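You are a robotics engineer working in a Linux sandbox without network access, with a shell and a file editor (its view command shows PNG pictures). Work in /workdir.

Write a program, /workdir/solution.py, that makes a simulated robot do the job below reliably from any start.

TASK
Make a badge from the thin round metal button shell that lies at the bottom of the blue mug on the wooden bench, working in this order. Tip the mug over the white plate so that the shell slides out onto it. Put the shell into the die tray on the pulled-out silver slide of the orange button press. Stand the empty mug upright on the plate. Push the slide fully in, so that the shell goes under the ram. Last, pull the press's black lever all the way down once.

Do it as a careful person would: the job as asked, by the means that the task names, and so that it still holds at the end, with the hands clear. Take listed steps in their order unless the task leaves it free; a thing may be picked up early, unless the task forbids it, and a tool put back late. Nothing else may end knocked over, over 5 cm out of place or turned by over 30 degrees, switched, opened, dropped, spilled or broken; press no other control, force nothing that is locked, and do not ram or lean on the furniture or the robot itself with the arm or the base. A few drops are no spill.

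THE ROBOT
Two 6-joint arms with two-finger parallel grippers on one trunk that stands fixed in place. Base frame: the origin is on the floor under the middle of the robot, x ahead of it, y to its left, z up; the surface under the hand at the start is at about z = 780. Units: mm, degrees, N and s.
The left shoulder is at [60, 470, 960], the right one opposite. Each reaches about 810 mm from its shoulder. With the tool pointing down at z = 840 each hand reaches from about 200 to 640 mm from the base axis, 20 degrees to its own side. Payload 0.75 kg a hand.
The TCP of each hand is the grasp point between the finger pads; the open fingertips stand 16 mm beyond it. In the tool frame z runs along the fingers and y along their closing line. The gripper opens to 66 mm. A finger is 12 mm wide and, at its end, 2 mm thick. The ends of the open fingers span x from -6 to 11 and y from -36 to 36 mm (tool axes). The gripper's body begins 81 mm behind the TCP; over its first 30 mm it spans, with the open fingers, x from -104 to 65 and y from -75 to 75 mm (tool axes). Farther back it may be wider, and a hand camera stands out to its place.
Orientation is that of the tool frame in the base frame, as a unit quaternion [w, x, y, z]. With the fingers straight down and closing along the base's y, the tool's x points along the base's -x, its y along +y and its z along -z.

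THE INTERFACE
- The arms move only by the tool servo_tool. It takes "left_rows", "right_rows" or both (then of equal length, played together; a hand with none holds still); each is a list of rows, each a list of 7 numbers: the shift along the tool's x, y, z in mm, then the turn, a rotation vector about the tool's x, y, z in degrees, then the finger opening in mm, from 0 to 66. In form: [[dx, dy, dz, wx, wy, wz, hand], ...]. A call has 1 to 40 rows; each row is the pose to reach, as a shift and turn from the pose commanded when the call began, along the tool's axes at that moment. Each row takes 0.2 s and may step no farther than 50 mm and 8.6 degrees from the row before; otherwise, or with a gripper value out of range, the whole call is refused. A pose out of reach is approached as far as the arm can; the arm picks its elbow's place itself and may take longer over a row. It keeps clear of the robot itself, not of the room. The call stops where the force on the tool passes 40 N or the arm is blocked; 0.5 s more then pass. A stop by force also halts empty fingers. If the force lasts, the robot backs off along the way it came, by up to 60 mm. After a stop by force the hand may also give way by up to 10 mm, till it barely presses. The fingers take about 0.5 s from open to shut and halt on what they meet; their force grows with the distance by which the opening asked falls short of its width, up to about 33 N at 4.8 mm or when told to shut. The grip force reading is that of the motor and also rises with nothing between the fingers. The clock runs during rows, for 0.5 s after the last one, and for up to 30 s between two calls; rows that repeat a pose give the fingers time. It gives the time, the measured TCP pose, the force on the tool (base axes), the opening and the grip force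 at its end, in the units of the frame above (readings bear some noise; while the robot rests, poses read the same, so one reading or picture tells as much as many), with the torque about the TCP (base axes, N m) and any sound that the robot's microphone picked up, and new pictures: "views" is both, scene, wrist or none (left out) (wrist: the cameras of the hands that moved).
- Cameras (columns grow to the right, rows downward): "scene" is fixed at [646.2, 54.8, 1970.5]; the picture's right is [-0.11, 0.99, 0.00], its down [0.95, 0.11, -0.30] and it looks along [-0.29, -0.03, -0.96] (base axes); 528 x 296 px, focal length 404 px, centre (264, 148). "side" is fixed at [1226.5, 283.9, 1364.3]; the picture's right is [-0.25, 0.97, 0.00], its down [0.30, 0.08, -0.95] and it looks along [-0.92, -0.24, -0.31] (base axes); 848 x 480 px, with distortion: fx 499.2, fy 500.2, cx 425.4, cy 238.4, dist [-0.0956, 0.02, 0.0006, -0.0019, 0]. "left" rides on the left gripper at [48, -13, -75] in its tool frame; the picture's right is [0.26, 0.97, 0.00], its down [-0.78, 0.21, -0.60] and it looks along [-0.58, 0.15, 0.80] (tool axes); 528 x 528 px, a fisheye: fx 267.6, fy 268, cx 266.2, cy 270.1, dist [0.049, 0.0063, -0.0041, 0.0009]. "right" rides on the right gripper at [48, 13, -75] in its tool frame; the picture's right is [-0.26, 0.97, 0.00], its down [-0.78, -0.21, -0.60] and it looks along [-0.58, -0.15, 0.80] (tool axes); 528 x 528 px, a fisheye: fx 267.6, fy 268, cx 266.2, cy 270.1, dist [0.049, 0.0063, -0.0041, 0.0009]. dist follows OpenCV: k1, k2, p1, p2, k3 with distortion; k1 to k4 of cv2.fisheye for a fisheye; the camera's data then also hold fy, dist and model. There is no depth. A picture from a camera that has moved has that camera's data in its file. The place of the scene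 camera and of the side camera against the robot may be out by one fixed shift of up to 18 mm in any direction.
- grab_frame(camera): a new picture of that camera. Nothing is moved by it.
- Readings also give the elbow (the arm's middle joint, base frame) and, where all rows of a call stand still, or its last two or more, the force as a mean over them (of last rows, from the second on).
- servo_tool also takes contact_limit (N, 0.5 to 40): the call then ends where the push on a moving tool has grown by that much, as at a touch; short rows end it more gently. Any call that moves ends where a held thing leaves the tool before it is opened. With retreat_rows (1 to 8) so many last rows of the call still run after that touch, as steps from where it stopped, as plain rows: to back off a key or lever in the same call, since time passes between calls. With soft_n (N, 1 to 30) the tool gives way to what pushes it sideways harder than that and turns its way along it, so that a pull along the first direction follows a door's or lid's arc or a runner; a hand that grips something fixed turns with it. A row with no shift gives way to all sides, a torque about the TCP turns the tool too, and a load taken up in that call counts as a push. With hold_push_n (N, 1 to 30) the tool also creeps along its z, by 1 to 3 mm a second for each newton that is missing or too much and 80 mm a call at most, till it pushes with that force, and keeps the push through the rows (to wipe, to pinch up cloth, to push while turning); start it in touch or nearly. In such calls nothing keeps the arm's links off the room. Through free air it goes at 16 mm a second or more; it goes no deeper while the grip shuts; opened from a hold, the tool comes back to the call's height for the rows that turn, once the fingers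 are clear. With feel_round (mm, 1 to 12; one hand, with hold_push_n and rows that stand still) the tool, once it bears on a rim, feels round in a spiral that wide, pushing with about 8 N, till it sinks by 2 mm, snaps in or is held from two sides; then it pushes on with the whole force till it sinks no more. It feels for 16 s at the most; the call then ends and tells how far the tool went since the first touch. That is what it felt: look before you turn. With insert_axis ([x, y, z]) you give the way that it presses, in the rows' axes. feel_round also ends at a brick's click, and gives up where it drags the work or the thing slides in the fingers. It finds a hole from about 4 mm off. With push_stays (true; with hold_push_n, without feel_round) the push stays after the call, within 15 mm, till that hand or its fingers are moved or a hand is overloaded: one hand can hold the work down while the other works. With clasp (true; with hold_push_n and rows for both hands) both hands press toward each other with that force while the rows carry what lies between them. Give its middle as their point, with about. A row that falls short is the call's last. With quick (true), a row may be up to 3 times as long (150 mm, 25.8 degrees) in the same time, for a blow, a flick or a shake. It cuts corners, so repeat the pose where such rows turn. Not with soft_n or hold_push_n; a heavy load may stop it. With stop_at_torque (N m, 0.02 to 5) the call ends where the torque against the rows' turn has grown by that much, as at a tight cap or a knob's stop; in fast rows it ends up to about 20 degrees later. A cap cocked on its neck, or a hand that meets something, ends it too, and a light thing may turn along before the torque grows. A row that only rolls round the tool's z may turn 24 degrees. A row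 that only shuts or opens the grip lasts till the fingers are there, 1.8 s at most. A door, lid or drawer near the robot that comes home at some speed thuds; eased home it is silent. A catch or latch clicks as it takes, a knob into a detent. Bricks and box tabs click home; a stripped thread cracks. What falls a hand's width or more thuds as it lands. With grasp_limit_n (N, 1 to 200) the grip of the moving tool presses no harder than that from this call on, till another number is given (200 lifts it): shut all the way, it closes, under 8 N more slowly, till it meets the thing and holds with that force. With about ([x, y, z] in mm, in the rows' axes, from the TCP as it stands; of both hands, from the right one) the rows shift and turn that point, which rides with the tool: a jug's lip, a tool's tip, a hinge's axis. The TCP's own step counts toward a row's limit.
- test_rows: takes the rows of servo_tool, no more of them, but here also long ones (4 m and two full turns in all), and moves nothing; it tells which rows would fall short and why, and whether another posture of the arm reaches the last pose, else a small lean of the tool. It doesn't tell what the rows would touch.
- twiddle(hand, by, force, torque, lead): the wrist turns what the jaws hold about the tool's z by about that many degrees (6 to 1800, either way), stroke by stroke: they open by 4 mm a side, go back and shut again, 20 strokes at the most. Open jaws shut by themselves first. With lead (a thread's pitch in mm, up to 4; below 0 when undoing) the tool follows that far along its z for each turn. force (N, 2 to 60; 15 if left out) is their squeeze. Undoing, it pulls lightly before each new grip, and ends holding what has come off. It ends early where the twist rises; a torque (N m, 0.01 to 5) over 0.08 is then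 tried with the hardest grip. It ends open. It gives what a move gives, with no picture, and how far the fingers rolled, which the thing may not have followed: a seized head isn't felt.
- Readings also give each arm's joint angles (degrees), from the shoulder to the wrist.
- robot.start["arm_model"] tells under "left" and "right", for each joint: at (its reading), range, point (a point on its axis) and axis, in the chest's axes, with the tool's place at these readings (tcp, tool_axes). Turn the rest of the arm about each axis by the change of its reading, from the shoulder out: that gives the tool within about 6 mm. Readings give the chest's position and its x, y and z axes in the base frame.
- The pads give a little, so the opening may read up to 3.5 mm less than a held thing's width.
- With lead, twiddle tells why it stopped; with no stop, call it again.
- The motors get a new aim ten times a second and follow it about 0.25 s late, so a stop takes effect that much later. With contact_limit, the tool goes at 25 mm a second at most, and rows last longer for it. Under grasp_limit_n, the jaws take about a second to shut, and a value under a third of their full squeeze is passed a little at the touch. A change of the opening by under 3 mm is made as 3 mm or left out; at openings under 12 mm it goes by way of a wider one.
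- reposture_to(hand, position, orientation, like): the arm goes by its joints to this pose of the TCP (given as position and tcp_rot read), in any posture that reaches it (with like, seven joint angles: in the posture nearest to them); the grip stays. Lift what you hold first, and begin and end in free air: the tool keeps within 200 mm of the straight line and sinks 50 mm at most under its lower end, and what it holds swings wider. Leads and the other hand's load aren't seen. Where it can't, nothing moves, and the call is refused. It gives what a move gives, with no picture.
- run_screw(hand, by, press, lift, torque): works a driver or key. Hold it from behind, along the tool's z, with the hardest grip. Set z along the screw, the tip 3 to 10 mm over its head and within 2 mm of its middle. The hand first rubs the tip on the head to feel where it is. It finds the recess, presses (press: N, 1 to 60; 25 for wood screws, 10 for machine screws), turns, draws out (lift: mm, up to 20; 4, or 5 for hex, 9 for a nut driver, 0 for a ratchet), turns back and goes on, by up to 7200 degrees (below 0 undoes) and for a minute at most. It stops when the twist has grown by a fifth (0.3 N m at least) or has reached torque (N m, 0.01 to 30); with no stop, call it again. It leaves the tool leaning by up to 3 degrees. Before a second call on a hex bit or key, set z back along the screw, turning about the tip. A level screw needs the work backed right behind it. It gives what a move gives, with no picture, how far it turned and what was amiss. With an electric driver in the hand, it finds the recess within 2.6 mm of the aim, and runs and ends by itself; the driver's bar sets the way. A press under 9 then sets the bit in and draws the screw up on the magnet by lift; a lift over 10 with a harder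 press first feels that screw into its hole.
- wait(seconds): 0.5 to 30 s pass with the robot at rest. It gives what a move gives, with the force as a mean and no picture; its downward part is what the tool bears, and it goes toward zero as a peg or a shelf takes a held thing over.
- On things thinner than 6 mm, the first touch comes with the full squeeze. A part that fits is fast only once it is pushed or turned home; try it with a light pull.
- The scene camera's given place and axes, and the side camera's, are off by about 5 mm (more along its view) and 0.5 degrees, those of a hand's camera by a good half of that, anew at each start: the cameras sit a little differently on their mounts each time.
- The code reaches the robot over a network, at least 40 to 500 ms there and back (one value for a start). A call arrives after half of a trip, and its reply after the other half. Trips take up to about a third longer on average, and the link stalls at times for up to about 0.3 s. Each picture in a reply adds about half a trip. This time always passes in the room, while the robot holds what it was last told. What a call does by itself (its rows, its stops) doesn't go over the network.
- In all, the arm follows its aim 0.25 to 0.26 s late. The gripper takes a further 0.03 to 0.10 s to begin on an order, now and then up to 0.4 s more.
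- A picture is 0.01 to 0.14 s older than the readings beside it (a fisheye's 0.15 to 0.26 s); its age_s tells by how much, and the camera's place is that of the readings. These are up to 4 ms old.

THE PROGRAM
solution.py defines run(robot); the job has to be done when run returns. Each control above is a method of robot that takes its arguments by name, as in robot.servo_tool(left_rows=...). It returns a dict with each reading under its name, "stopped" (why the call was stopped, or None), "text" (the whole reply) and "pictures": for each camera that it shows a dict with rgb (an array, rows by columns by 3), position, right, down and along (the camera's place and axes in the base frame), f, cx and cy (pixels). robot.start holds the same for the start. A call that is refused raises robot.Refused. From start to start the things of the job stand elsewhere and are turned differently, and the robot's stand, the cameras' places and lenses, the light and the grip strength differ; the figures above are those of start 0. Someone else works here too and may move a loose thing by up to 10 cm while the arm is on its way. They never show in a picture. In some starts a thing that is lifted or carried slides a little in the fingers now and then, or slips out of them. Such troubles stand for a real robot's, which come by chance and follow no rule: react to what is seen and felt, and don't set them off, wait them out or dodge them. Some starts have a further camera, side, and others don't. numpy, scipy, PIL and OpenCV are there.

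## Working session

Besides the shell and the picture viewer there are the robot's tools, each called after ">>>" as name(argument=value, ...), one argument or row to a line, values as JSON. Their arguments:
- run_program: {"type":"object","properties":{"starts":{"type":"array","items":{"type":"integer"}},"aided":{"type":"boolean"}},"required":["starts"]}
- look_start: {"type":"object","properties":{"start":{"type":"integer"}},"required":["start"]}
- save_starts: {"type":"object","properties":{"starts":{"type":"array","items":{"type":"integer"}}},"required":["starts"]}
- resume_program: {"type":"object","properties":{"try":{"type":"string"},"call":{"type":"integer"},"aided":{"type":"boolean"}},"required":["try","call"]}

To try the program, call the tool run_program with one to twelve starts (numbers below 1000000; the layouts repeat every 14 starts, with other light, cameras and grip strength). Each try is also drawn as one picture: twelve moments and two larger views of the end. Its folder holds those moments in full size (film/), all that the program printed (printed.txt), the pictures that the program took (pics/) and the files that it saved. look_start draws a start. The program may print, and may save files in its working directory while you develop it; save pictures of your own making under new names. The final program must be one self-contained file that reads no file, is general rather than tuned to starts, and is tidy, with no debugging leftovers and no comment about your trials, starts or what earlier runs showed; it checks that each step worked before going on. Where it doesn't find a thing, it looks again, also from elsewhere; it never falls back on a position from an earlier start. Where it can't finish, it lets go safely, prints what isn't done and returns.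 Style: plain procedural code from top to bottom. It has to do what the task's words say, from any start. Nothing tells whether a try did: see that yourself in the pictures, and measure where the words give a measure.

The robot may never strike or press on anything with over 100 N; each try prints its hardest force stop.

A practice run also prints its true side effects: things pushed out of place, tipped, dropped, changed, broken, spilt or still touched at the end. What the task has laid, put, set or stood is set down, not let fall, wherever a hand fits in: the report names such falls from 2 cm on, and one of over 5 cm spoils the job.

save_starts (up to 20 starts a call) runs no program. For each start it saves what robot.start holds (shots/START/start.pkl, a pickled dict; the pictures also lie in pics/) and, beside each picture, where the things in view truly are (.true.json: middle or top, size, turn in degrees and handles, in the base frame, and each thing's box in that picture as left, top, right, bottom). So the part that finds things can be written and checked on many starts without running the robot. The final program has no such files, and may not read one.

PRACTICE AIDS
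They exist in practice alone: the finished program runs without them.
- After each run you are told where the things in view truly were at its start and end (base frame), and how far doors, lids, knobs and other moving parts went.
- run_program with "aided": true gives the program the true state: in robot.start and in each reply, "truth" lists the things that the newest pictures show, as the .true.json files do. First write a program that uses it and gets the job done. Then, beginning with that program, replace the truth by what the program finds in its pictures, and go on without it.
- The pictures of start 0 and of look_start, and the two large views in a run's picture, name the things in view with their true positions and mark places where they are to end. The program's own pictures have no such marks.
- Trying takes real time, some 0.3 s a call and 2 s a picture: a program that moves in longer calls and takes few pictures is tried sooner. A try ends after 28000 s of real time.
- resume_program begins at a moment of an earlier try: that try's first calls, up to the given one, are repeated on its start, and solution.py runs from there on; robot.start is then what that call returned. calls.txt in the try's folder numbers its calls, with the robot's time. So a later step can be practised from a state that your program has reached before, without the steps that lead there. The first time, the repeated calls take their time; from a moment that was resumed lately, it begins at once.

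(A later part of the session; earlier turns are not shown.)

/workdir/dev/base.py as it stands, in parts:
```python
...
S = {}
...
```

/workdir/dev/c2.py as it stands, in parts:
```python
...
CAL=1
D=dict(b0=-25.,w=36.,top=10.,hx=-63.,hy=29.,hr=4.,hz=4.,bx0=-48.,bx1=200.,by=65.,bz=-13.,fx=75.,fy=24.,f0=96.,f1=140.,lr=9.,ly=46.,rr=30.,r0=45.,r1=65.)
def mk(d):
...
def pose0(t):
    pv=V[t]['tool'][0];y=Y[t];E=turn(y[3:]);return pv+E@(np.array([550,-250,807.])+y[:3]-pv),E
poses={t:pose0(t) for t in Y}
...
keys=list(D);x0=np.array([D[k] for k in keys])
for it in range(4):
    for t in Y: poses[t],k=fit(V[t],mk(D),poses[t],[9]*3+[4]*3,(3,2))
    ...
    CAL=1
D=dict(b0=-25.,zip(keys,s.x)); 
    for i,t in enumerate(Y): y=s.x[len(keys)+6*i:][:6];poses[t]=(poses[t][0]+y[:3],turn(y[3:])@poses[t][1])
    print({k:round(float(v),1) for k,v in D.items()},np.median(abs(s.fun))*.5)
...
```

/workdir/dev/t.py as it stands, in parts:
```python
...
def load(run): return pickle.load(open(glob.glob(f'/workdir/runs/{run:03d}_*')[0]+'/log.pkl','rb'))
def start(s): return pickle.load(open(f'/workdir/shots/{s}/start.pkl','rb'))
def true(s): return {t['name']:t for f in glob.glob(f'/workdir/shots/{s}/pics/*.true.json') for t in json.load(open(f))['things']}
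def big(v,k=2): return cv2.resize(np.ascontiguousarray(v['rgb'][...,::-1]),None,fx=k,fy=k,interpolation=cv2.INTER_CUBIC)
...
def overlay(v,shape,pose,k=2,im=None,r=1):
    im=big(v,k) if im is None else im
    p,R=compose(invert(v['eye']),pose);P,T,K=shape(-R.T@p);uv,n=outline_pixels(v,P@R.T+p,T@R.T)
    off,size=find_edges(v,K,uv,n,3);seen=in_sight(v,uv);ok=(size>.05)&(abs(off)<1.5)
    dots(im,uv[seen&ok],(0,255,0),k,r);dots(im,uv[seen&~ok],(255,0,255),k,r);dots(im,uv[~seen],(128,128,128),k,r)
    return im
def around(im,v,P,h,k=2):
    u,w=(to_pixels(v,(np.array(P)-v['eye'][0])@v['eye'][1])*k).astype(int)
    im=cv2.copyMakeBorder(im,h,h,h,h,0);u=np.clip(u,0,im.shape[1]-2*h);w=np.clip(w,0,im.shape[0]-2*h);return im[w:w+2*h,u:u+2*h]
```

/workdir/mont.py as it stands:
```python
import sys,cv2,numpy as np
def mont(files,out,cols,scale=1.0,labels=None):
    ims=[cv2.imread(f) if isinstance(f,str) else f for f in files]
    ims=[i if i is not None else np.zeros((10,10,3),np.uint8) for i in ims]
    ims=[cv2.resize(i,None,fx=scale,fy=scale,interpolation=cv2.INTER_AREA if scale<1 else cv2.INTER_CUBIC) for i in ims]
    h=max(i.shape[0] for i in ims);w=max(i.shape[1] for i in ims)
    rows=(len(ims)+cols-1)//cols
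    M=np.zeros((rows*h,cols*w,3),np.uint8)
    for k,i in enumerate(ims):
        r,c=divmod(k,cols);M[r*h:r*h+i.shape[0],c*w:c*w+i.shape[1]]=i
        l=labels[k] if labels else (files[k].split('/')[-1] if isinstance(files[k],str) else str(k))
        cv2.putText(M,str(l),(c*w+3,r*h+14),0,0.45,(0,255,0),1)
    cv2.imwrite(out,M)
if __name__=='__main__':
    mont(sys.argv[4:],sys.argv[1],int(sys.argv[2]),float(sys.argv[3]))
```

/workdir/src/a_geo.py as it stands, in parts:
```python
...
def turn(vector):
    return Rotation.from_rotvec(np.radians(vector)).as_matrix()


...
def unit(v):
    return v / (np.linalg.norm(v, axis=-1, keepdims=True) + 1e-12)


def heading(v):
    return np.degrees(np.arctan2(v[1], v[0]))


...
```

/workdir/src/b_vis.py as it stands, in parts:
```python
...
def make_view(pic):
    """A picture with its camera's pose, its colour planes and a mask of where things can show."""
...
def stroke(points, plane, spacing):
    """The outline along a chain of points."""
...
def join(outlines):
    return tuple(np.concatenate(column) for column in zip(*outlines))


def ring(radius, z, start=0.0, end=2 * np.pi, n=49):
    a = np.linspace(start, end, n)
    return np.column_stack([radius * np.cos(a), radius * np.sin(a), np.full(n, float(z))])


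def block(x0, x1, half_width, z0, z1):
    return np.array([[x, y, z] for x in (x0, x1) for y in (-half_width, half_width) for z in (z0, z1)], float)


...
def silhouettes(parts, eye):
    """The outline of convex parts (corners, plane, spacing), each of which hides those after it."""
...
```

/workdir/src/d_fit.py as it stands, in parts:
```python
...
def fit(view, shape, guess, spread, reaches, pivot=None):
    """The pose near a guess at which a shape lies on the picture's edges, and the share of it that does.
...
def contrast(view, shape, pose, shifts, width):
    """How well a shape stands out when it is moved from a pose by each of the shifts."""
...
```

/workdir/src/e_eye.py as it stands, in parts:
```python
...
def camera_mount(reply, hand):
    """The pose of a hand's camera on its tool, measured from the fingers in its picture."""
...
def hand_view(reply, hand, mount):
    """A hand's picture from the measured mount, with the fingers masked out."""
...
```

View /workdir/m.png

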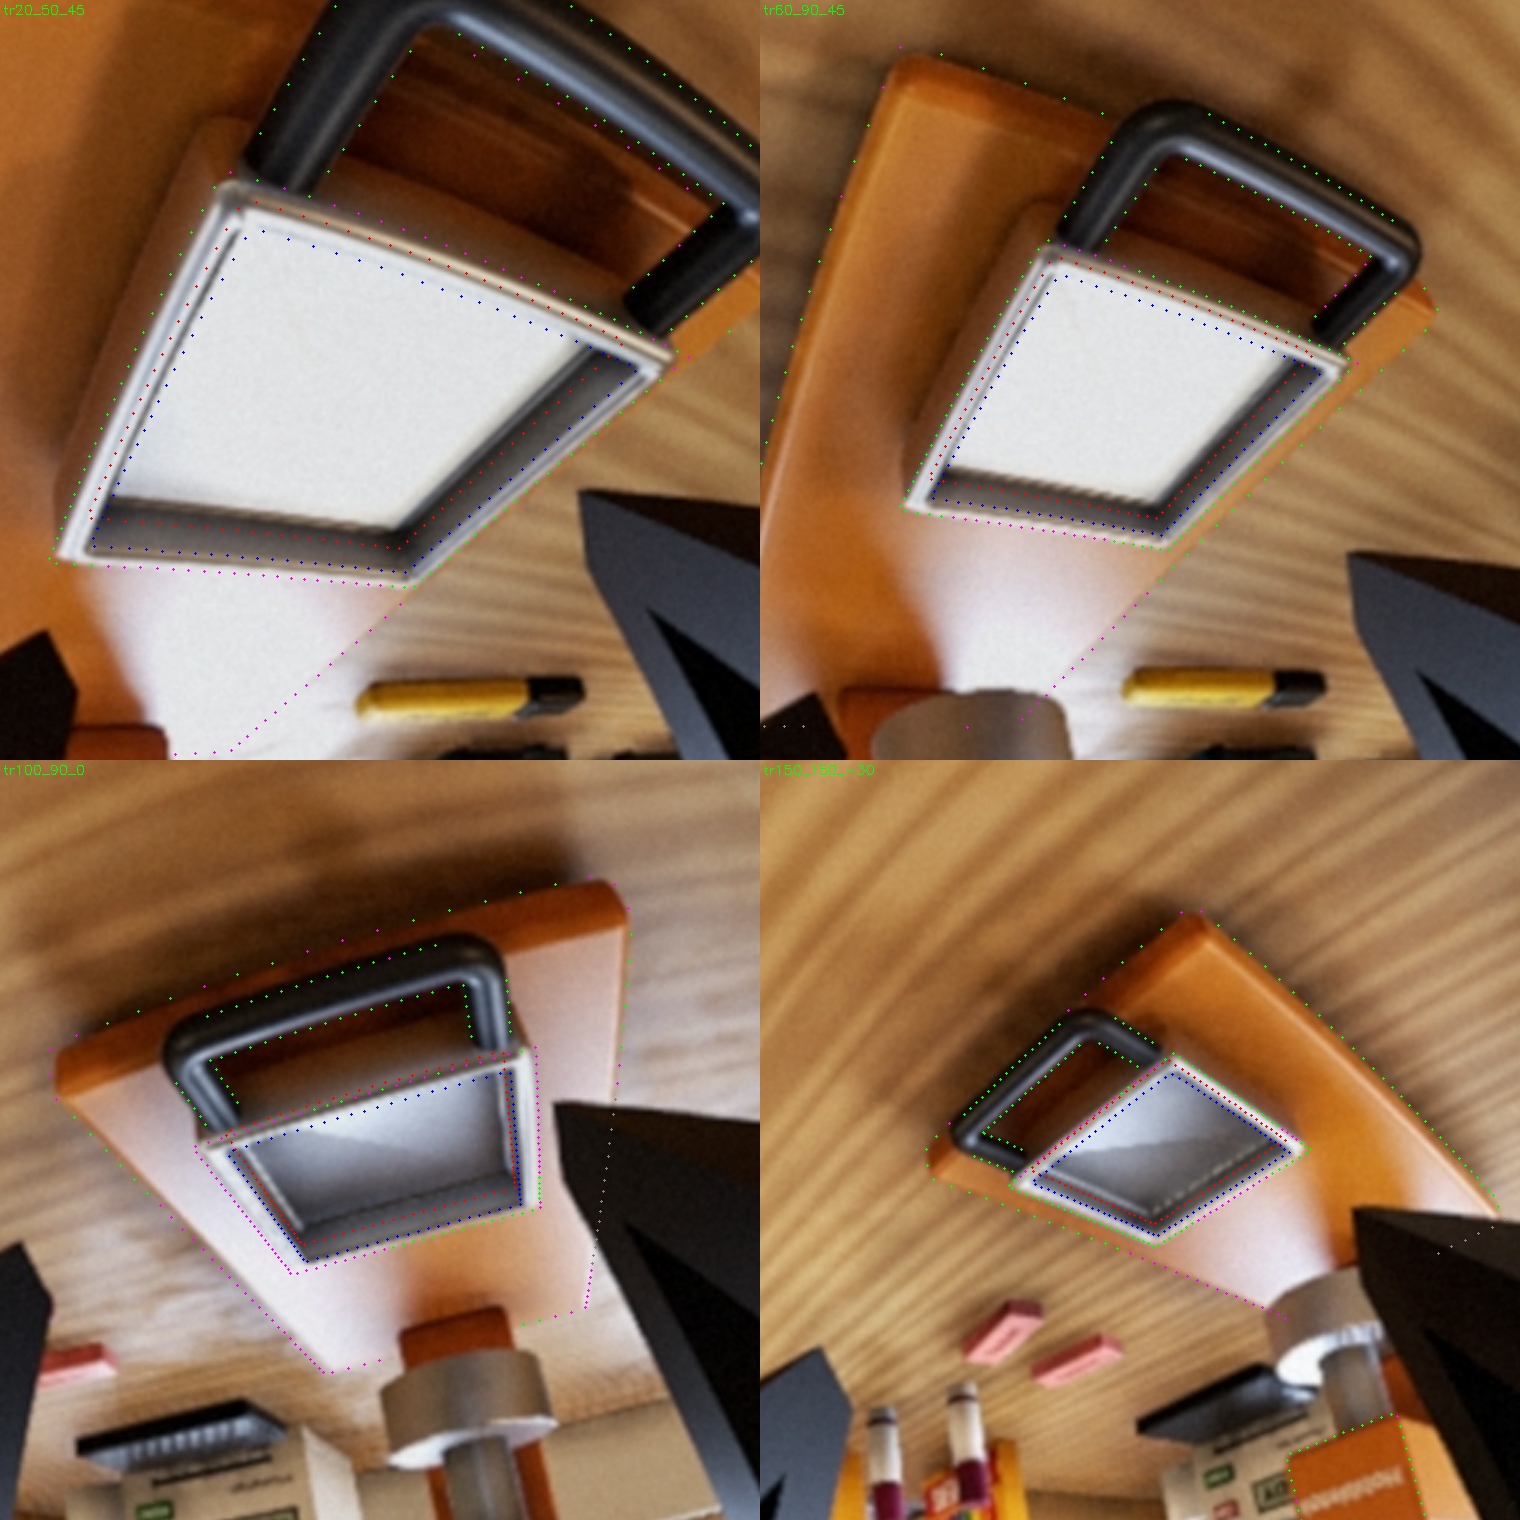

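```bash
cd /workdir/dev; python - <<'E'
s=open('c2.py').read()
s=s.replace("    CAL=1\n    D=dict(b0=-25.,zip","    D=dict(zip").replace("    CAL=1\nD=dict(b0=-25.,zip","    D=dict(zip")
s=s.replace("E=turn(y[3:]);return pv+E@(np.array([550,-250,807.])","E=turn(y[3:]);return pv+E@(np.array([550,-250,803.5])")
s=s.replace("hz=4.","hz=4.5").replace("f0=96.,f1=140.","f0=98.,f1=142.").replace("bz=-13.","bz=-9.").replace("for it in range(4)","for it in range(5)").replace("b0=-25.","b0=-23.")
open('c2.py','w').write(s)
E
time python c2.py
```

```text
{'b0': -23.0, 'w': 37.1, 'top': 10.8, 'hx': -63.3, 'hy': 29.7, 'hr': 4.6, 'hz': 5.6, 'bx0': -49.1, 'bx1': 195.7, 'by': 65.5, 'bz': -8.1, 'fx': 74.4, 'fy': 24.1, 'f0': 98.9, 'f1': 142.5, 'lr': 8.9, 'ly': 43.1, 'rr': 30.0, 'r0': 45.0, 'r1': 65.0} 0.3848019593752529
{'b0': -21.0, 'w': 37.0, 'top': 10.9, 'hx': -63.0, 'hy': 29.8, 'hr': 4.6, 'hz': 5.5, 'bx0': -50.4, 'bx1': 192.2, 'by': 65.3, 'bz': -7.8, 'fx': 74.6, 'fy': 24.1, 'f0': 98.6, 'f1': 142.1, 'lr': 9.5, 'ly': 43.2, 'rr': 30.0, 'r0': 45.0, 'r1': 65.0} 0.34433834958813314
{'b0': -20.7, 'w': 37.0, 'top': 10.9, 'hx': -62.9, 'hy': 29.8, 'hr': 4.6, 'hz': 5.5, 'bx0': -50.6, 'bx1': 192.0, 'by': 65.4, 'bz': -7.9, 'fx': 74.6, 'fy': 24.1, 'f0': 98.6, 'f1': 142.0, 'lr': 9.5, 'ly': 43.2, 'rr': 30.0, 'r0': 45.0, 'r1': 65.0} 0.34706465807497383
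{'b0': -20.7, 'w': 37.0, 'top': 10.9, 'hx': -62.9, 'hy': 29.7, 'hr': 4.6, 'hz': 5.5, 'bx0': -50.6, 'bx1': 192.0, 'by': 65.4, 'bz': -7.9, 'fx': 74.6, 'fy': 24.1, 'f0': 98.6, 'f1': 142.0, 'lr': 9.6, 'ly': 43.2, 'rr': 30.0, 'r0': 45.0, 'r1': 65.0} 0.3504140978824899
{'b0': -20.7, 'w': 37.0, 'top': 10.9, 'hx': -62.9, 'hy': 29.7, 'hr': 4.6, 'hz': 5.5, 'bx0': -50.6, 'bx1': 192.0, 'by': 65.4, 'bz': -7.9, 'fx': 74.6, 'fy': 24.1, 'f0': 98.6, 'f1': 142.0, 'lr': 9.6, 'ly': 43.2, 'rr': 30.0, 'r0': 45.0, 'r1': 65.0} 0.35029774903729205
tr20_50_45 [ 545.87 -245.78  802.12] [-2.78 -1.46  2.68]
tr60_90_45 [ 545.91 -246.98  800.53] [-2.58 -1.39  2.81]
tr100_90_0 [ 553.31 -241.44  809.53] [-2.17 -1.88  3.14]
tr150_150_-30 [ 561.75 -244.97  816.21] [-1.95 -3.06  3.26]
tr150_200_0 [ 559.06 -246.34  813.13] [-2.34 -2.81  2.74]
tr100_150_60 [ 544.91 -253.39  797.94] [-2.78 -0.99  2.53]
tr130_290_0 [ 560.08 -251.08  814.64] [-2.62 -3.4   1.81]
tr130_60_0 [ 551.67 -235.4   810.94] [-2.22 -1.68  3.23]
real	0m23.026s
user	0m24.291s
sys	0m0.192s
```

```bash
cd /workdir/src; cat > c_shapes.py <<'E'

# ---------------------------------------------------------------- the things' shapes, as seen from an eye
# Mug: origin under its foot, x toward the handle. Plate: origin under its middle. Shell: origin in its middle.
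# Press: origin on the floor of the pulled-out die tray, x the way the slide goes in.

MUG_RADIUS, MUG_HEIGHT = 39.0, 95.0
MUG_HANDLE = CubicSpline(range(8), [[41, 0, 17], [56, 0, 24], [66, 0, 35], [72, 0, 49], [73, 0, 61], [68, 0, 73], [58, 0, 80], [47, 0, 79]])
PLATE_RADIUS, PLATE_HEIGHT, PLATE_FLOOR = 134.0, 24.0, 6.0
SHELL_RADIUS, SHELL_HEIGHT = 28.0, 7.0
TRAY_HEIGHT, SLIDE_TRAVEL = 27.0, 100.0
SLIDE_BAR = np.array([-63.0, 0.0, 4.0])
LEVER_BAR, LEVER_PIVOT, LEVER_TRAVEL = np.array([48.0, 0.0, 298.0]), np.array([170.0, 0.0, 153.0]), 48.0


def mug_shape(eye):
    middle = np.arctan2(eye[1], eye[0])
    half = np.arccos(min(0.95, MUG_RADIUS / np.hypot(eye[0], eye[1])))
    left, right = ring(MUG_RADIUS, 0, middle - half, middle + half, 2)
    outlines = [stroke(chain, BLUE, 5) for chain in (
        ring(MUG_RADIUS - 1, 1.5, middle + 0.85 * half, middle - 0.85 * half), [left + 8 * UP, left + 92 * UP],
        ring(MUG_RADIUS - 0.3, MUG_HEIGHT - 1, middle - half, middle + half), [right + 92 * UP, right + 8 * UP])]
    u = np.linspace(0.5, 6.7, 22)
    P, T = MUG_HANDLE(u), unit(MUG_HANDLE(u, 1))
    outward, across = np.cross([0, 1.0, 0], T), unit(np.cross(T, P - eye))
    a, b = 4.3 * (across * outward).sum(1), 6.7 * across[:, 1]
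    side = (4.3 * a[:, None] * outward + np.outer(6.7 * b, [0, 1, 0])) / np.hypot(a, b)[:, None]
    P, T = np.vstack([P + side, P - side]), np.vstack([T, -T])
    ray = P[:, None] + unit(P - eye)[:, None] * np.linspace(-150, 150, 61)[:, None]
    clear = ~((np.hypot(ray[..., 0], ray[..., 1]) < MUG_RADIUS + 2) & (np.abs(ray[..., 2] - MUG_HEIGHT / 2) < MUG_HEIGHT / 2 + 2)).any(1)
    return join(outlines + [(P[clear], T[clear], np.full(clear.sum(), BLUE))])


def plate_shape(eye):
    return stroke(ring(PLATE_RADIUS, PLATE_HEIGHT, 2 * np.pi, 0, 97), PALE, 8)


def shell_shape(eye):
    return silhouettes([(np.vstack([ring(SHELL_RADIUS, z * SHELL_HEIGHT / 2) for z in (-1, 1)]), RED, 2.5)], eye)


def lever_bar(pulled):
    return LEVER_PIVOT + turn([0, -pulled, 0]) @ (LEVER_BAR - LEVER_PIVOT)


def press_shape(eye, pushed=0.0, pulled=0.0):
    slid, bar = np.array([pushed, 0, 0]), lever_bar(pulled)
    loop = np.array([[-38, -29.7, 4], [-57, -29.7, 4], [-61.3, -28, 4], [-63, -23.7, 4]]) + slid
    loop = np.vstack([loop, loop[::-1] * [1, -1, 1]])
    outlines = [silhouettes([
        (rod(bar - [0, 44, 0], bar + [0, 44, 0], 9.5), DARK, 5),
        (block(74.6, 74.6, 24.1, 97, 140.5), ORANGE, 4),
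        (block(74.6, 193, 24.1, 97, 140.5), ORANGE, 0),
        (np.vstack([ring(30, 45), ring(30, 65)]) + [100, 0, 0], PALE, 0),
        (block(-37, 37, 37, 9.5, 9.5) + slid, PALE, 3),
        (block(160, 193, 24.1, -9.5, 97), ORANGE, 0),
        *[(rod(a, b, 4.5), DARK, 0) for a, b in zip(loop, loop[1:])],
        (block(-50.5, 193, 65.4, -22.5, -9.5), ORANGE, 8)], eye)]
    for a, b in (loop[:2], loop[3:5], loop[6:]):
        side = 4.5 * unit(np.cross(b - a, a - eye))
        for chain in ([a + side, b + side], [b - side, a - side]):
            inner = np.linalg.norm(chain[0] + chain[1] - 2 * loop.mean(0)) < np.linalg.norm(a + b - 2 * loop.mean(0))
            outlines.append(stroke(chain, BLUE if inner else DARK, 3))
    return join(outlines)

E
cd ../dev; cat > c3.py <<'E'
exec(open('/workdir/dev/t.py').read())
L=load(6); m=camera_mount(start(0),'right')[0]
V={t:hand_view(r,'right',m) for t,r,c in L if 'right' in r.get('pictures',{}) and t!='cal'}
ims=[];I=np.eye(3)
for t in list(V)[:5]:
    v=V[t];pv=v['tool'][0]
    sh=(np.array([424,24,789.5]),I)
    g=np.arange(-30,31,2.);S=np.array(np.meshgrid(g,g,[0])).reshape(3,-1).T
    c=contrast(v,shell_shape,sh,S,3);sh=(sh[0]+S[c.argmax()],I)
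    sh,k=fit(v,shell_shape,sh,[10,10,10,4,4,4],(12,6,3,2),pv)
    pl=(np.array([422,12,780.]),I)
    c2=contrast(v,plate_shape,pl,S,5);pl=(pl[0]+S[c2.argmax()],I)
    pl,k2=fit(v,plate_shape,pl,[10,10,10,4,4,4],(20,12,6,3,2),pv)
    print(t,'shell',sh[0],sh[1][:,2]*57.3,round(k,2),c.max().round(2),'plate',pl[0],pl[1][:,2]*57.3,round(k2,2),c2.max().round(2),'rel',pl[1].T@(sh[0]-pl[0]))
    im=overlay(v,shell_shape,sh);ims.append(overlay(v,plate_shape,pl,im=im)[:600])
    if t in('sh40','sh60'): ims[-1]=around(overlay(v,shell_shape,sh,5),v,sh[0],450,5)[150:750]
mont([ims[0],ims[1],ims[3],ims[4]],'../m.png',2,.8)
E
python c3.py
```

```text
sh200 shell [432.09  21.38 781.08] [-1.89  4.09 57.12] 1.0 1.0 plate [428.96   5.69 781.78] [-0.88  1.98 57.26] 1.0 0.93 rel [ 3.29 15.68 -0.2 ]
sh120 shell [424.4   26.77 784.69] [-1.21  3.84 57.16] 1.0 1.0 plate [422.22  11.41 780.32] [-1.42  1.79 57.25] 0.88 0.72 rel [ 2.48 15.18  4.79]
sh70 shell [421.46  27.88 785.99] [-1.73  3.26 57.18] 1.0 0.96 plate [423.98  18.54 779.22] [-1.09  2.34 57.24] 0.89 0.44 rel [-1.92  9.17  7.2 ]
sh40 shell [419.97  29.   786.69] [-1.76  3.08 57.19] 1.0 0.78 plate [442.44   6.2  785.95] [ 0.79  3.33 57.2 ] 0.31 0.24 rel [-22.12  23.09   1.75]
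sh60 shell [421.8   25.34 783.5 ] [-2.12  3.62 57.15] 1.0 0.69 plate [418.77  -1.86 777.19] [-1.92 -0.91 57.26] 0.81 0.36 rel [ 2.42 27.37  5.78]
```

View /workdir/m.png

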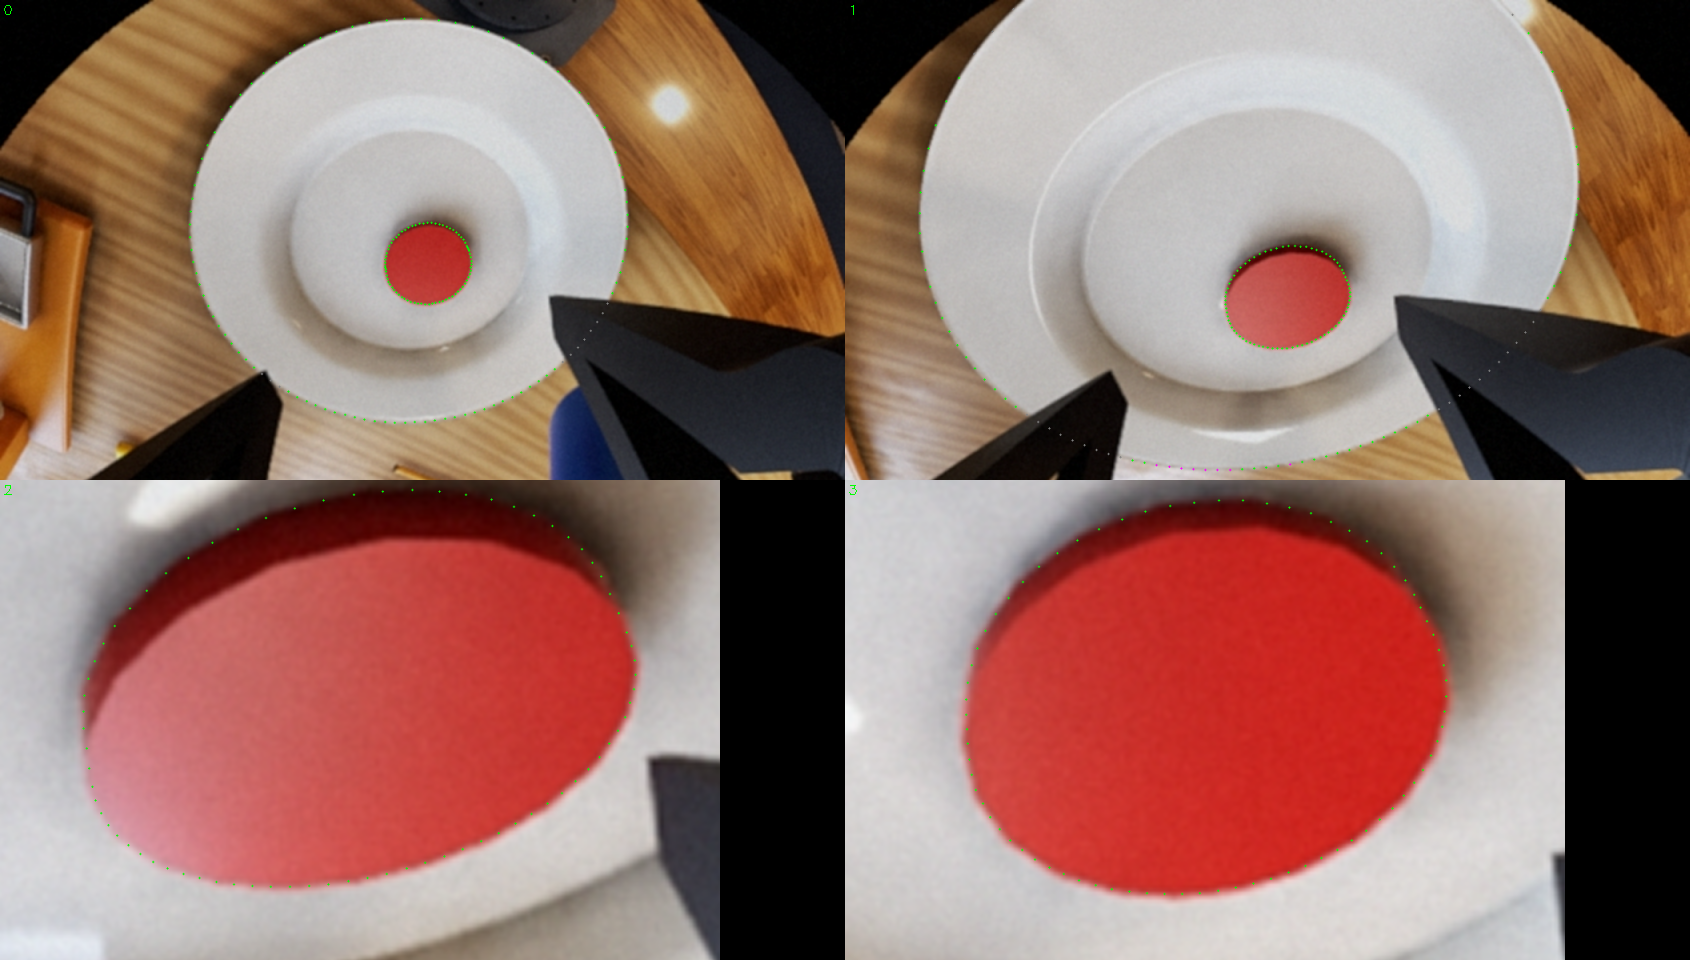

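```bash
cd /workdir/dev; cat > c4.py <<'E'
exec(open('/workdir/dev/t.py').read())
L=load(6); m=camera_mount(start(0),'right')[0]
V={t:hand_view(r,'right',m) for t,r,c in L if 'right' in r.get('pictures',{}) and t!='cal'}
I=np.eye(3)
for sg in (0,2,4,8):
  for t in list(V)[:5]:
    v=V[t];pv=v['tool'][0]
    r,g,b=cv2.GaussianBlur(v['rgb'].astype(np.float32),(0,0),.8).transpose(2,0,1)+12
    v['planes'][RED]=1.5*(r-g)/(cv2.GaussianBlur(r+g,(0,0),sg) if sg else r+g)
    sh=(np.array([424,24,789.5]),I)
    g=np.arange(-30,31,2.);S=np.array(np.meshgrid(g,g,[0])).reshape(3,-1).T
    c=contrast(v,shell_shape,sh,S,3);sh=(sh[0]+S[c.argmax()],I)
    sh,k=fit(v,shell_shape,sh,[10,10,10,4,4,4],(12,6,3,2),pv)
    E=turn(np.degrees(np.cross(sh[1][:,2],UP)))
    print(sg,t,'shell',sh[0],sh[1][:,2]*57.3,round(k,2),'range',np.linalg.norm(sh[0]-v['eye'][0]).round(1))
E
python c4.py
```

```text
0 sh200 shell [432.09  21.38 781.08] [-1.89  4.09 57.12] 1.0 range 289.3
0 sh120 shell [424.4   26.77 784.69] [-1.21  3.84 57.16] 1.0 range 197.3
0 sh70 shell [421.46  27.88 785.99] [-1.73  3.26 57.18] 1.0 range 140.1
0 sh40 shell [419.97  29.   786.69] [-1.76  3.08 57.19] 1.0 range 112.5
0 sh60 shell [421.8   25.34 783.5 ] [-2.12  3.62 57.15] 1.0 range 131.1
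2 sh200 shell [432.48  21.68 780.92] [-0.49  4.76 57.1 ] 1.0 range 289.6
2 sh120 shell [424.42  26.77 784.54] [-1.73  3.45 57.17] 1.0 range 197.5
2 sh70 shell [421.38  27.79 786.15] [-1.75  3.3  57.18] 1.0 range 139.9
2 sh40 shell [419.84  28.89 786.86] [-1.7   3.25 57.18] 1.0 range 112.3
2 sh60 shell [421.72  25.2  783.72] [-2.26  3.81 57.13] 1.0 range 130.9
4 sh200 shell [432.46  21.55 781.68] [ 0.32  4.68 57.11] 1.0 range 288.9
4 sh120 shell [424.42  26.69 784.67] [-1.61  3.03 57.2 ] 1.0 range 197.3
4 sh70 shell [421.33  27.72 786.25] [-1.73  3.01 57.19] 1.0 range 139.8
4 sh40 shell [419.82  28.81 786.95] [-1.63  3.07 57.19] 1.0 range 112.2
4 sh60 shell [421.74  25.14 783.84] [-2.1   3.55 57.15] 1.0 range 130.7
8 sh200 shell [432.47  21.46 782.04] [ 0.48  4.53 57.12] 1.0 range 288.5
8 sh120 shell [424.57  26.72 784.68] [-1.08  2.66 57.23] 1.0 range 197.4
8 sh70 shell [421.38  27.73 786.29] [-1.57  2.86 57.21] 0.97 range 139.8
8 sh40 shell [419.83  28.78 786.97] [-1.6   2.83 57.21] 1.0 range 112.2
8 sh60 shell [421.8   25.13 783.89] [-1.91  3.3  57.17] 0.96 range 130.7
```

```bash
cd /workdir/dev; python - <<'E'
s=open('c4.py').read()
s=s.replace("for sg in (0,2,4,8)","for sg in (3,6)").replace("cv2.GaussianBlur(v['rgb'].astype(np.float32),(0,0),.8).transpose(2,0,1)+12","cv2.GaussianBlur((v['rgb'].astype(np.float32)/255)**2.2,(0,0),.8).transpose(2,0,1)+.01")
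s+="""
v=V['sh60'];print(v['rgb'][150,190:206].T);print(v['rgb'][150,308:322].T); print(v['rgb'][185:203,255].T)
"""
open('c4.py','w').write(s)
E
python c4.py
```

```text
3 sh200 shell [431.89  21.1  784.88] [ 1.75  6.43 56.91] 1.0 range 285.7
3 sh120 shell [425.4   28.01 785.45] [ 1.9   6.22 56.93] 1.0 range 197.8
3 sh70 shell [422.58  29.22 786.98] [ 1.52  6.47 56.91] 0.89 range 140.7
3 sh40 shell [419.52  28.52 787.31] [-1.47  2.44 57.23] 0.91 range 111.6
3 sh60 shell [422.14  26.73 784.77] [-0.54  7.46 56.81] 0.87 range 131.1
6 sh200 shell [432.03  21.03 785.6 ] [ 2.39  5.94 56.94] 1.0 range 285.0
6 sh120 shell [425.38  28.08 785.72] [ 1.99  6.29 56.92] 0.99 range 197.7
6 sh70 shell [422.7   29.42 786.87] [ 1.53  6.12 56.95] 0.91 range 140.9
6 sh40 shell [419.51  28.48 787.59] [-1.04  2.55 57.23] 0.89 range 111.4
6 sh60 shell [422.2   27.08 784.5 ] [-0.85  7.03 56.86] 0.88 range 131.5
[[189 187 190 194 200 205 202 195 198 200 202 202 203 203 205 209]
 [187 185 185 183 173 150 114  83  71  68  69  68  68  70  71  73]
 [188 189 189 186 174 150 114  81  68  64  63  62  61  62  64  65]]
[[203 205 205 208 207 202 195 194 194 183 175 172 170 169]
 [ 33  34  35  38  34  34  40  64 108 137 151 157 157 158]
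 [ 26  28  28  30  30  29  32  58 101 128 142 148 147 148]]
[[207 207 209 209 208 211 210 209 196 195 216 231 222 216 217 218 215 214]
 [ 43  44  46  45  45  46  44  43  44  75 140 196 209 211 213 212 209 211]
 [ 36  37  37  38  37  38  39  37  39  69 136 191 206 207 209 209 206 207]]
```

```bash
cd /workdir/dev; cat > c5.py <<'E'
exec(open('/workdir/dev/t.py').read())
I=np.eye(3);ims=[];ims2=[]
for s in range(20):
    r=start(s);T=true(s);v=make_view(r['pictures']['scene'])
    mug=np.array([*T['button shell']['centre'][:2],780.]);tr=np.array(T['button press die slide inside']['top'])
    print(s,mug[:2],T['dinner plate']['centre'][:2],tr[:2],v['eye'][0],'side' in r['pictures'], 'reach',round(np.hypot(*(np.array(T['dinner plate']['centre'][:2])-[60,-470]))))
    ims.append(around(big(v,4),v,mug+[0,15,50],110,4)); ims2.append(around(big(v,2),v,tr+[60,0,80],110,2))
mont(ims+ims2,'../m.png',8)
E
python c5.py
```

```text
0 [470. 230.] [422.0, 12.0] [ 550. -250.] [ 646.2   54.8 1970.5] True reach 603
1 [520. 230.] [480.0, 9.0] [ 600. -250.] [ 592.8  -34.3 2009.6] True reach 637
2 [520. 180.] [459.0, -63.0] [ 600. -300.] [ 719.9  217.6 1948.9] True reach 570
3 [520. 230.] [470.0, 3.0] [ 600. -250.] [ 494.7  -89.1 2013.5] True reach 626
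4 [520. 280.] [461.0, 37.0] [ 600. -200.] [ 779.5  111.9 1952.6] True reach 646
5 [470. 230.] [430.0, -12.0] [ 550. -250.] [ 474.9 -265.3 1968.5] True reach 589
6 [470. 230.] [437.0, -31.0] [ 550. -250.] [ 267.7   34.7 1995.2] True reach 579
7 [520. 280.] [506.0, 74.0] [ 600. -200.] [ 312.6 -271.3 1968. ] True reach 703
8 [470. 180.] [421.0, -66.0] [ 550. -300.] [ 299.6  300.9 1950.1] True reach 542
9 [470. 230.] [424.0, 5.0] [ 550. -250.] [ 729.2   13.7 1946.1] True reach 598
10 [570. 230.] [543.0, -7.0] [ 650. -250.] [ 612.5  -89.9 2031.7] True reach 669
11 [520. 230.] [482.0, 10.0] [ 600. -250.] [ 500.6 -130.3 2010.1] True reach 639
12 [570. 230.] [532.0, 34.0] [ 650. -250.] [ 268.4  390.5 2302.1] True reach 691
13 [470. 280.] [445.0, 57.0] [ 550. -200.] [ 586.6   67.4 1989.3] True reach 653
14 [470. 230.] [422.0, 12.0] [ 550. -250.] [ 305.1 -258.2 1962.3] True reach 603
15 [520. 230.] [480.0, 9.0] [ 600. -250.] [ 622.8  -11.3 2005.2] True reach 637
16 [520. 180.] [459.0, -63.0] [ 600. -300.] [ 594.4   33.6 2005.3] True reach 570
17 [520. 230.] [470.0, 3.0] [ 600. -250.] [ 560.5  -67.2 2009.8] True reach 626
18 [520. 280.] [461.0, 37.0] [ 600. -200.] [ 635.2   63.9 1999.9] True reach 646
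19 [470. 230.] [430.0, -12.0] [ 550. -250.] [ 498.5  -51.4 2004.2] True reach 589
```

View /workdir/m.png

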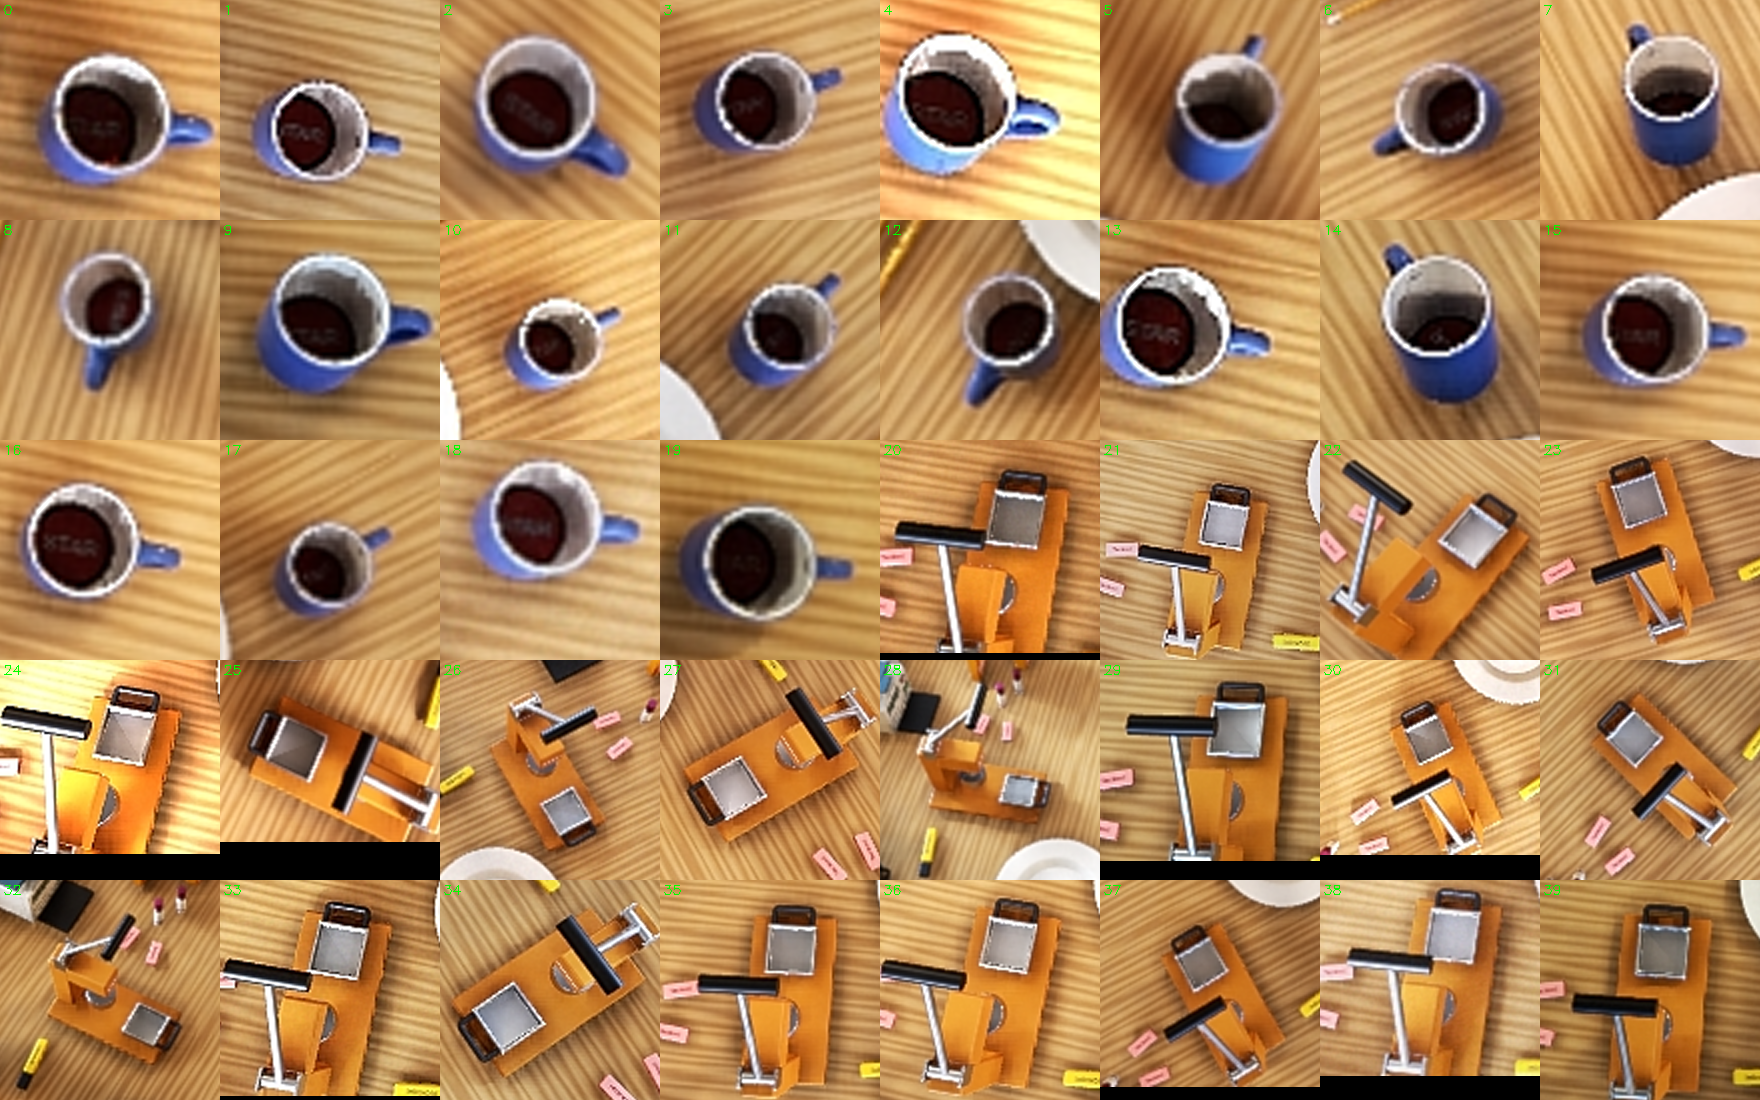

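```bash
cd /workdir/src; python - <<'E'
s=open('c_shapes.py').read()
s=s.replace("""    u = np.linspace(0.5, 6.7, 22)
""","""    if eye[2] > MUG_HEIGHT + 20:
        outlines.append(stroke(ring(MUG_RADIUS, MUG_HEIGHT - 1, middle - half, middle + half - 2 * np.pi), BLUE, 5))
    u = np.linspace(0.5, 6.7, 22)
""")
s=s.replace("ring(SHELL_RADIUS, z * SHELL_HEIGHT / 2)","ring(SHELL_RADIUS - 0.3, z * SHELL_HEIGHT / 2)")
open('c_shapes.py','w').write(s)
s=open('d_fit.py').read()
s+='''
def level_grid(n):
    return np.array([[x, y, 0.0] for x in range(-n, n + 1) for y in range(-n, n + 1)])


def search(view, shape, guess, radius, slack, yaws):
    """The pose within a radius of a guess, at its height, where a shape stands out best; and how well.
    slack is how many mm its edges may be off."""
    scale = view['f'] / np.linalg.norm(guess[0] - view['eye'][0])
    width = max(2.5, slack * scale)
    step = 0.8 * width / scale
    tile, level = step * level_grid(4), turn([0, 0, 0])
    found = []
    for middle in 9 * step * level_grid(int(radius / step / 9 + 0.5)):
        if np.linalg.norm(middle) < radius + 6 * step:
            scores = contrast(view, shape, (guess[0] + middle, guess[1]), tile, width)
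            found.append((scores.max(), guess[0] + middle + tile[scores.argmax()]))
    best, tile = (guess, -1.0), step / 2 * level_grid(3)
    for _, p in sorted(found, key=lambda entry: -entry[0])[:5]:
        for yaw in yaws:
            R = guess[1] @ turn([0, 0, yaw])
            scores = contrast(view, shape, (p, R), tile, width)
            if scores.max() > best[1]:
                best = (p + tile[scores.argmax()], R), scores.max()
    return best

'''
s=s.replace("tile, level = step * level_grid(4), turn([0, 0, 0])\n    found = []","tile, found = step * level_grid(4), []")
open('d_fit.py','w').write(s)
E
cd ../dev; cat > c6.py <<'E'
exec(open('/workdir/dev/t.py').read())
I=np.eye(3)
cam=sys.argv[1]
for s in range(20):
    r=start(s);T=true(s);v=make_view(r['pictures'][cam])
    tru=dict(mug=np.array([*T['button shell']['centre'][:2],780.]),press=np.array(T['button press die slide inside']['top']),plate=np.array([*T['dinner plate']['centre'][:2],780.]))
    out=f'{s:2d}'
    for n,sh,g,sl,ya in (('mug',mug_shape,(np.array([520,0,780.]),turn([0,0,90])),5,range(0,360,10)),('plate',plate_shape,(np.array([520,0,780.]),I),10,[0]),('press',press_shape,(np.array([520,0,807.]),I),4,range(-45,46,5))):
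        t0=time.time();p,c=search(v,sh,g,480,sl,ya);q,k=fit(v,sh,p,[10,10,6,.5,.5,8],(4,2))
        out+=f' | {n} {(q[0]-tru[n]).round(0)} yaw {heading(q[1][:,0]):4.0f} c {c:.2f} m {k:.2f} {time.time()-t0:.1f}s'
    print(out)
E
python c6.py scene; nproc
```

```text
 0 | mug [7. 6. 6.] yaw   88 c 0.78 m 0.57 0.8s | plate [12.  7. 25.] yaw    0 c 1.00 m 1.00 0.2s | press [11. 10. 17.] yaw    1 c 0.69 m 0.76 2.0s
 1 | mug [21. -3.  8.] yaw   91 c 0.78 m 0.86 0.6s | plate [20. -3. 11.] yaw    0 c 1.00 m 1.00 0.2s | press [18.  0. 10.] yaw    0 c 0.69 m 0.84 1.5s
 2 | mug [ 3. -2. -5.] yaw   88 c 0.59 m 0.56 0.7s | plate [ 7.  7. 21.] yaw    0 c 1.00 m 1.00 0.2s | press [ 4.  7. 14.] yaw   -0 c 0.68 m 0.84 1.9s
 3 | mug [-11.   2.   6.] yaw   90 c 0.78 m 0.80 0.6s | plate [-13.  -1.  20.] yaw    0 c 1.00 m 1.00 0.2s | press [-15.   2.  17.] yaw    0 c 0.84 m 0.90 1.6s
 4 | mug [  2. -17.   3.] yaw   87 c 0.68 m 0.69 0.7s | plate [  3. -16.  12.] yaw    2 c 1.00 m 1.00 0.2s | press [  1. -16.   4.] yaw    0 c 0.66 m 0.80 1.9s
 5 | mug [12. 15. -1.] yaw   91 c 0.78 m 0.77 0.6s | plate [ 9.  5. 21.] yaw    0 c 1.00 m 1.00 0.2s | press [ 8.  9. 13.] yaw    0 c 0.72 m 0.81 1.7s
 6 | mug [-5. -2.  5.] yaw   89 c 0.69 m 0.61 0.5s | plate [-11.  -2.  26.] yaw    0 c 1.00 m 1.00 0.2s | press [-8.  2. 18.] yaw    1 c 0.78 m 0.89 1.3s
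 7 | mug [23. 20. -4.] yaw   87 c 0.70 m 0.82 0.6s | plate [17.  9. 15.] yaw    1 c 1.00 m 1.00 0.2s | press [16. 12. 16.] yaw   -0 c 0.77 m 0.91 1.7s
 8 | mug [  8. -15.  -1.] yaw   92 c 0.65 m 0.59 0.5s | plate [ 4. -2. 15.] yaw    1 c 1.00 m 1.00 0.2s | press [7. 1. 8.] yaw    0 c 0.65 m 0.76 1.2s
 9 | mug [-3.  5. 13.] yaw   92 c 0.71 m 0.70 0.7s | plate [-3.  8.  6.] yaw    0 c 1.00 m 1.00 0.2s | press [-3. 13. 11.] yaw   -0 c 0.71 m 0.79 2.1s
10 | mug [14.  9.  6.] yaw   91 c 0.73 m 0.78 0.5s | plate [11.  7. 17.] yaw    0 c 1.00 m 1.00 0.2s | press [ 9. 11.  8.] yaw   -0 c 0.73 m 0.79 1.3s
11 | mug [10. 16.  9.] yaw   91 c 0.76 m 0.80 0.5s | plate [ 7. 12. 24.] yaw   -0 c 1.00 m 1.00 0.2s | press [ 6. 16. 15.] yaw    1 c 0.84 m 0.88 1.4s
12 | mug [144. 212.  -9.] yaw   32 c 0.65 m 0.74 0.5s | plate [-23.   9.  28.] yaw    1 c 1.00 m 1.00 0.2s | press [-19.   7.  12.] yaw    0 c 0.72 m 0.91 1.3s
13 | mug [  5. -23.  15.] yaw   89 c 0.79 m 0.75 0.8s | plate [  4. -20.  12.] yaw    1 c 1.00 m 1.00 0.2s | press [  4. -18.   8.] yaw    0 c 0.69 m 0.81 2.0s
14 | mug [ 8. 10.  6.] yaw   88 c 0.76 m 0.74 0.7s | plate [ 3.  3. 24.] yaw   -0 c 1.00 m 1.00 0.2s | press [ 2.  5. 25.] yaw   -0 c 0.78 m 0.87 2.0s
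15 | mug [2. 8. 8.] yaw   91 c 0.79 m 0.73 0.7s | plate [ 1.  8. 15.] yaw    1 c 1.00 m 1.00 0.2s | press [-1. 11. 11.] yaw    0 c 0.73 m 0.80 2.0s
16 | mug [ -1. -12.  12.] yaw   90 c 0.77 m 0.75 0.7s | plate [ -3. -10.  13.] yaw    0 c 1.00 m 1.00 0.2s | press [-5. -8.  8.] yaw    0 c 0.76 m 0.80 2.0s
17 | mug [12. -4.  9.] yaw   91 c 0.76 m 0.85 0.6s | plate [13. -6. 21.] yaw    0 c 1.00 m 1.00 0.2s | press [14. -2. 13.] yaw    1 c 0.77 m 0.86 1.4s
18 | mug [-18.  -1.  13.] yaw   91 c 0.75 m 0.73 0.7s | plate [-18.   1.  19.] yaw    1 c 1.00 m 1.00 0.2s | press [-20.   3.  11.] yaw    0 c 0.69 m 0.75 2.0s
19 | mug [ 9. -5.  9.] yaw   90 c 0.80 m 0.79 0.8s | plate [ 9. -4. 12.] yaw    0 c 1.00 m 1.00 0.2s | press [ 9.  0. 16.] yaw    1 c 0.78 m 0.87 2.0s
2
```

```bash
cd /workdir/dev; cat > c7.py <<'E'
exec(open('/workdir/dev/t.py').read())
r=start(12);v=make_view(r['pictures']['scene'])
p,c=search(v,mug_shape,(np.array([520,0,780.]),turn([0,0,90])),480,5,range(0,360,10))
im=overlay(v,mug_shape,p,3)
p,c2=search(v,mug_shape,(np.array([570,230,780.]),turn([0,0,90])),50,5,range(0,360,10));print(c,c2)
cv2.imwrite('../m.png',overlay(v,mug_shape,p,3,im))
E
python c7.py
```

```text
0.6493958123296285 0.6347033531154127
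```

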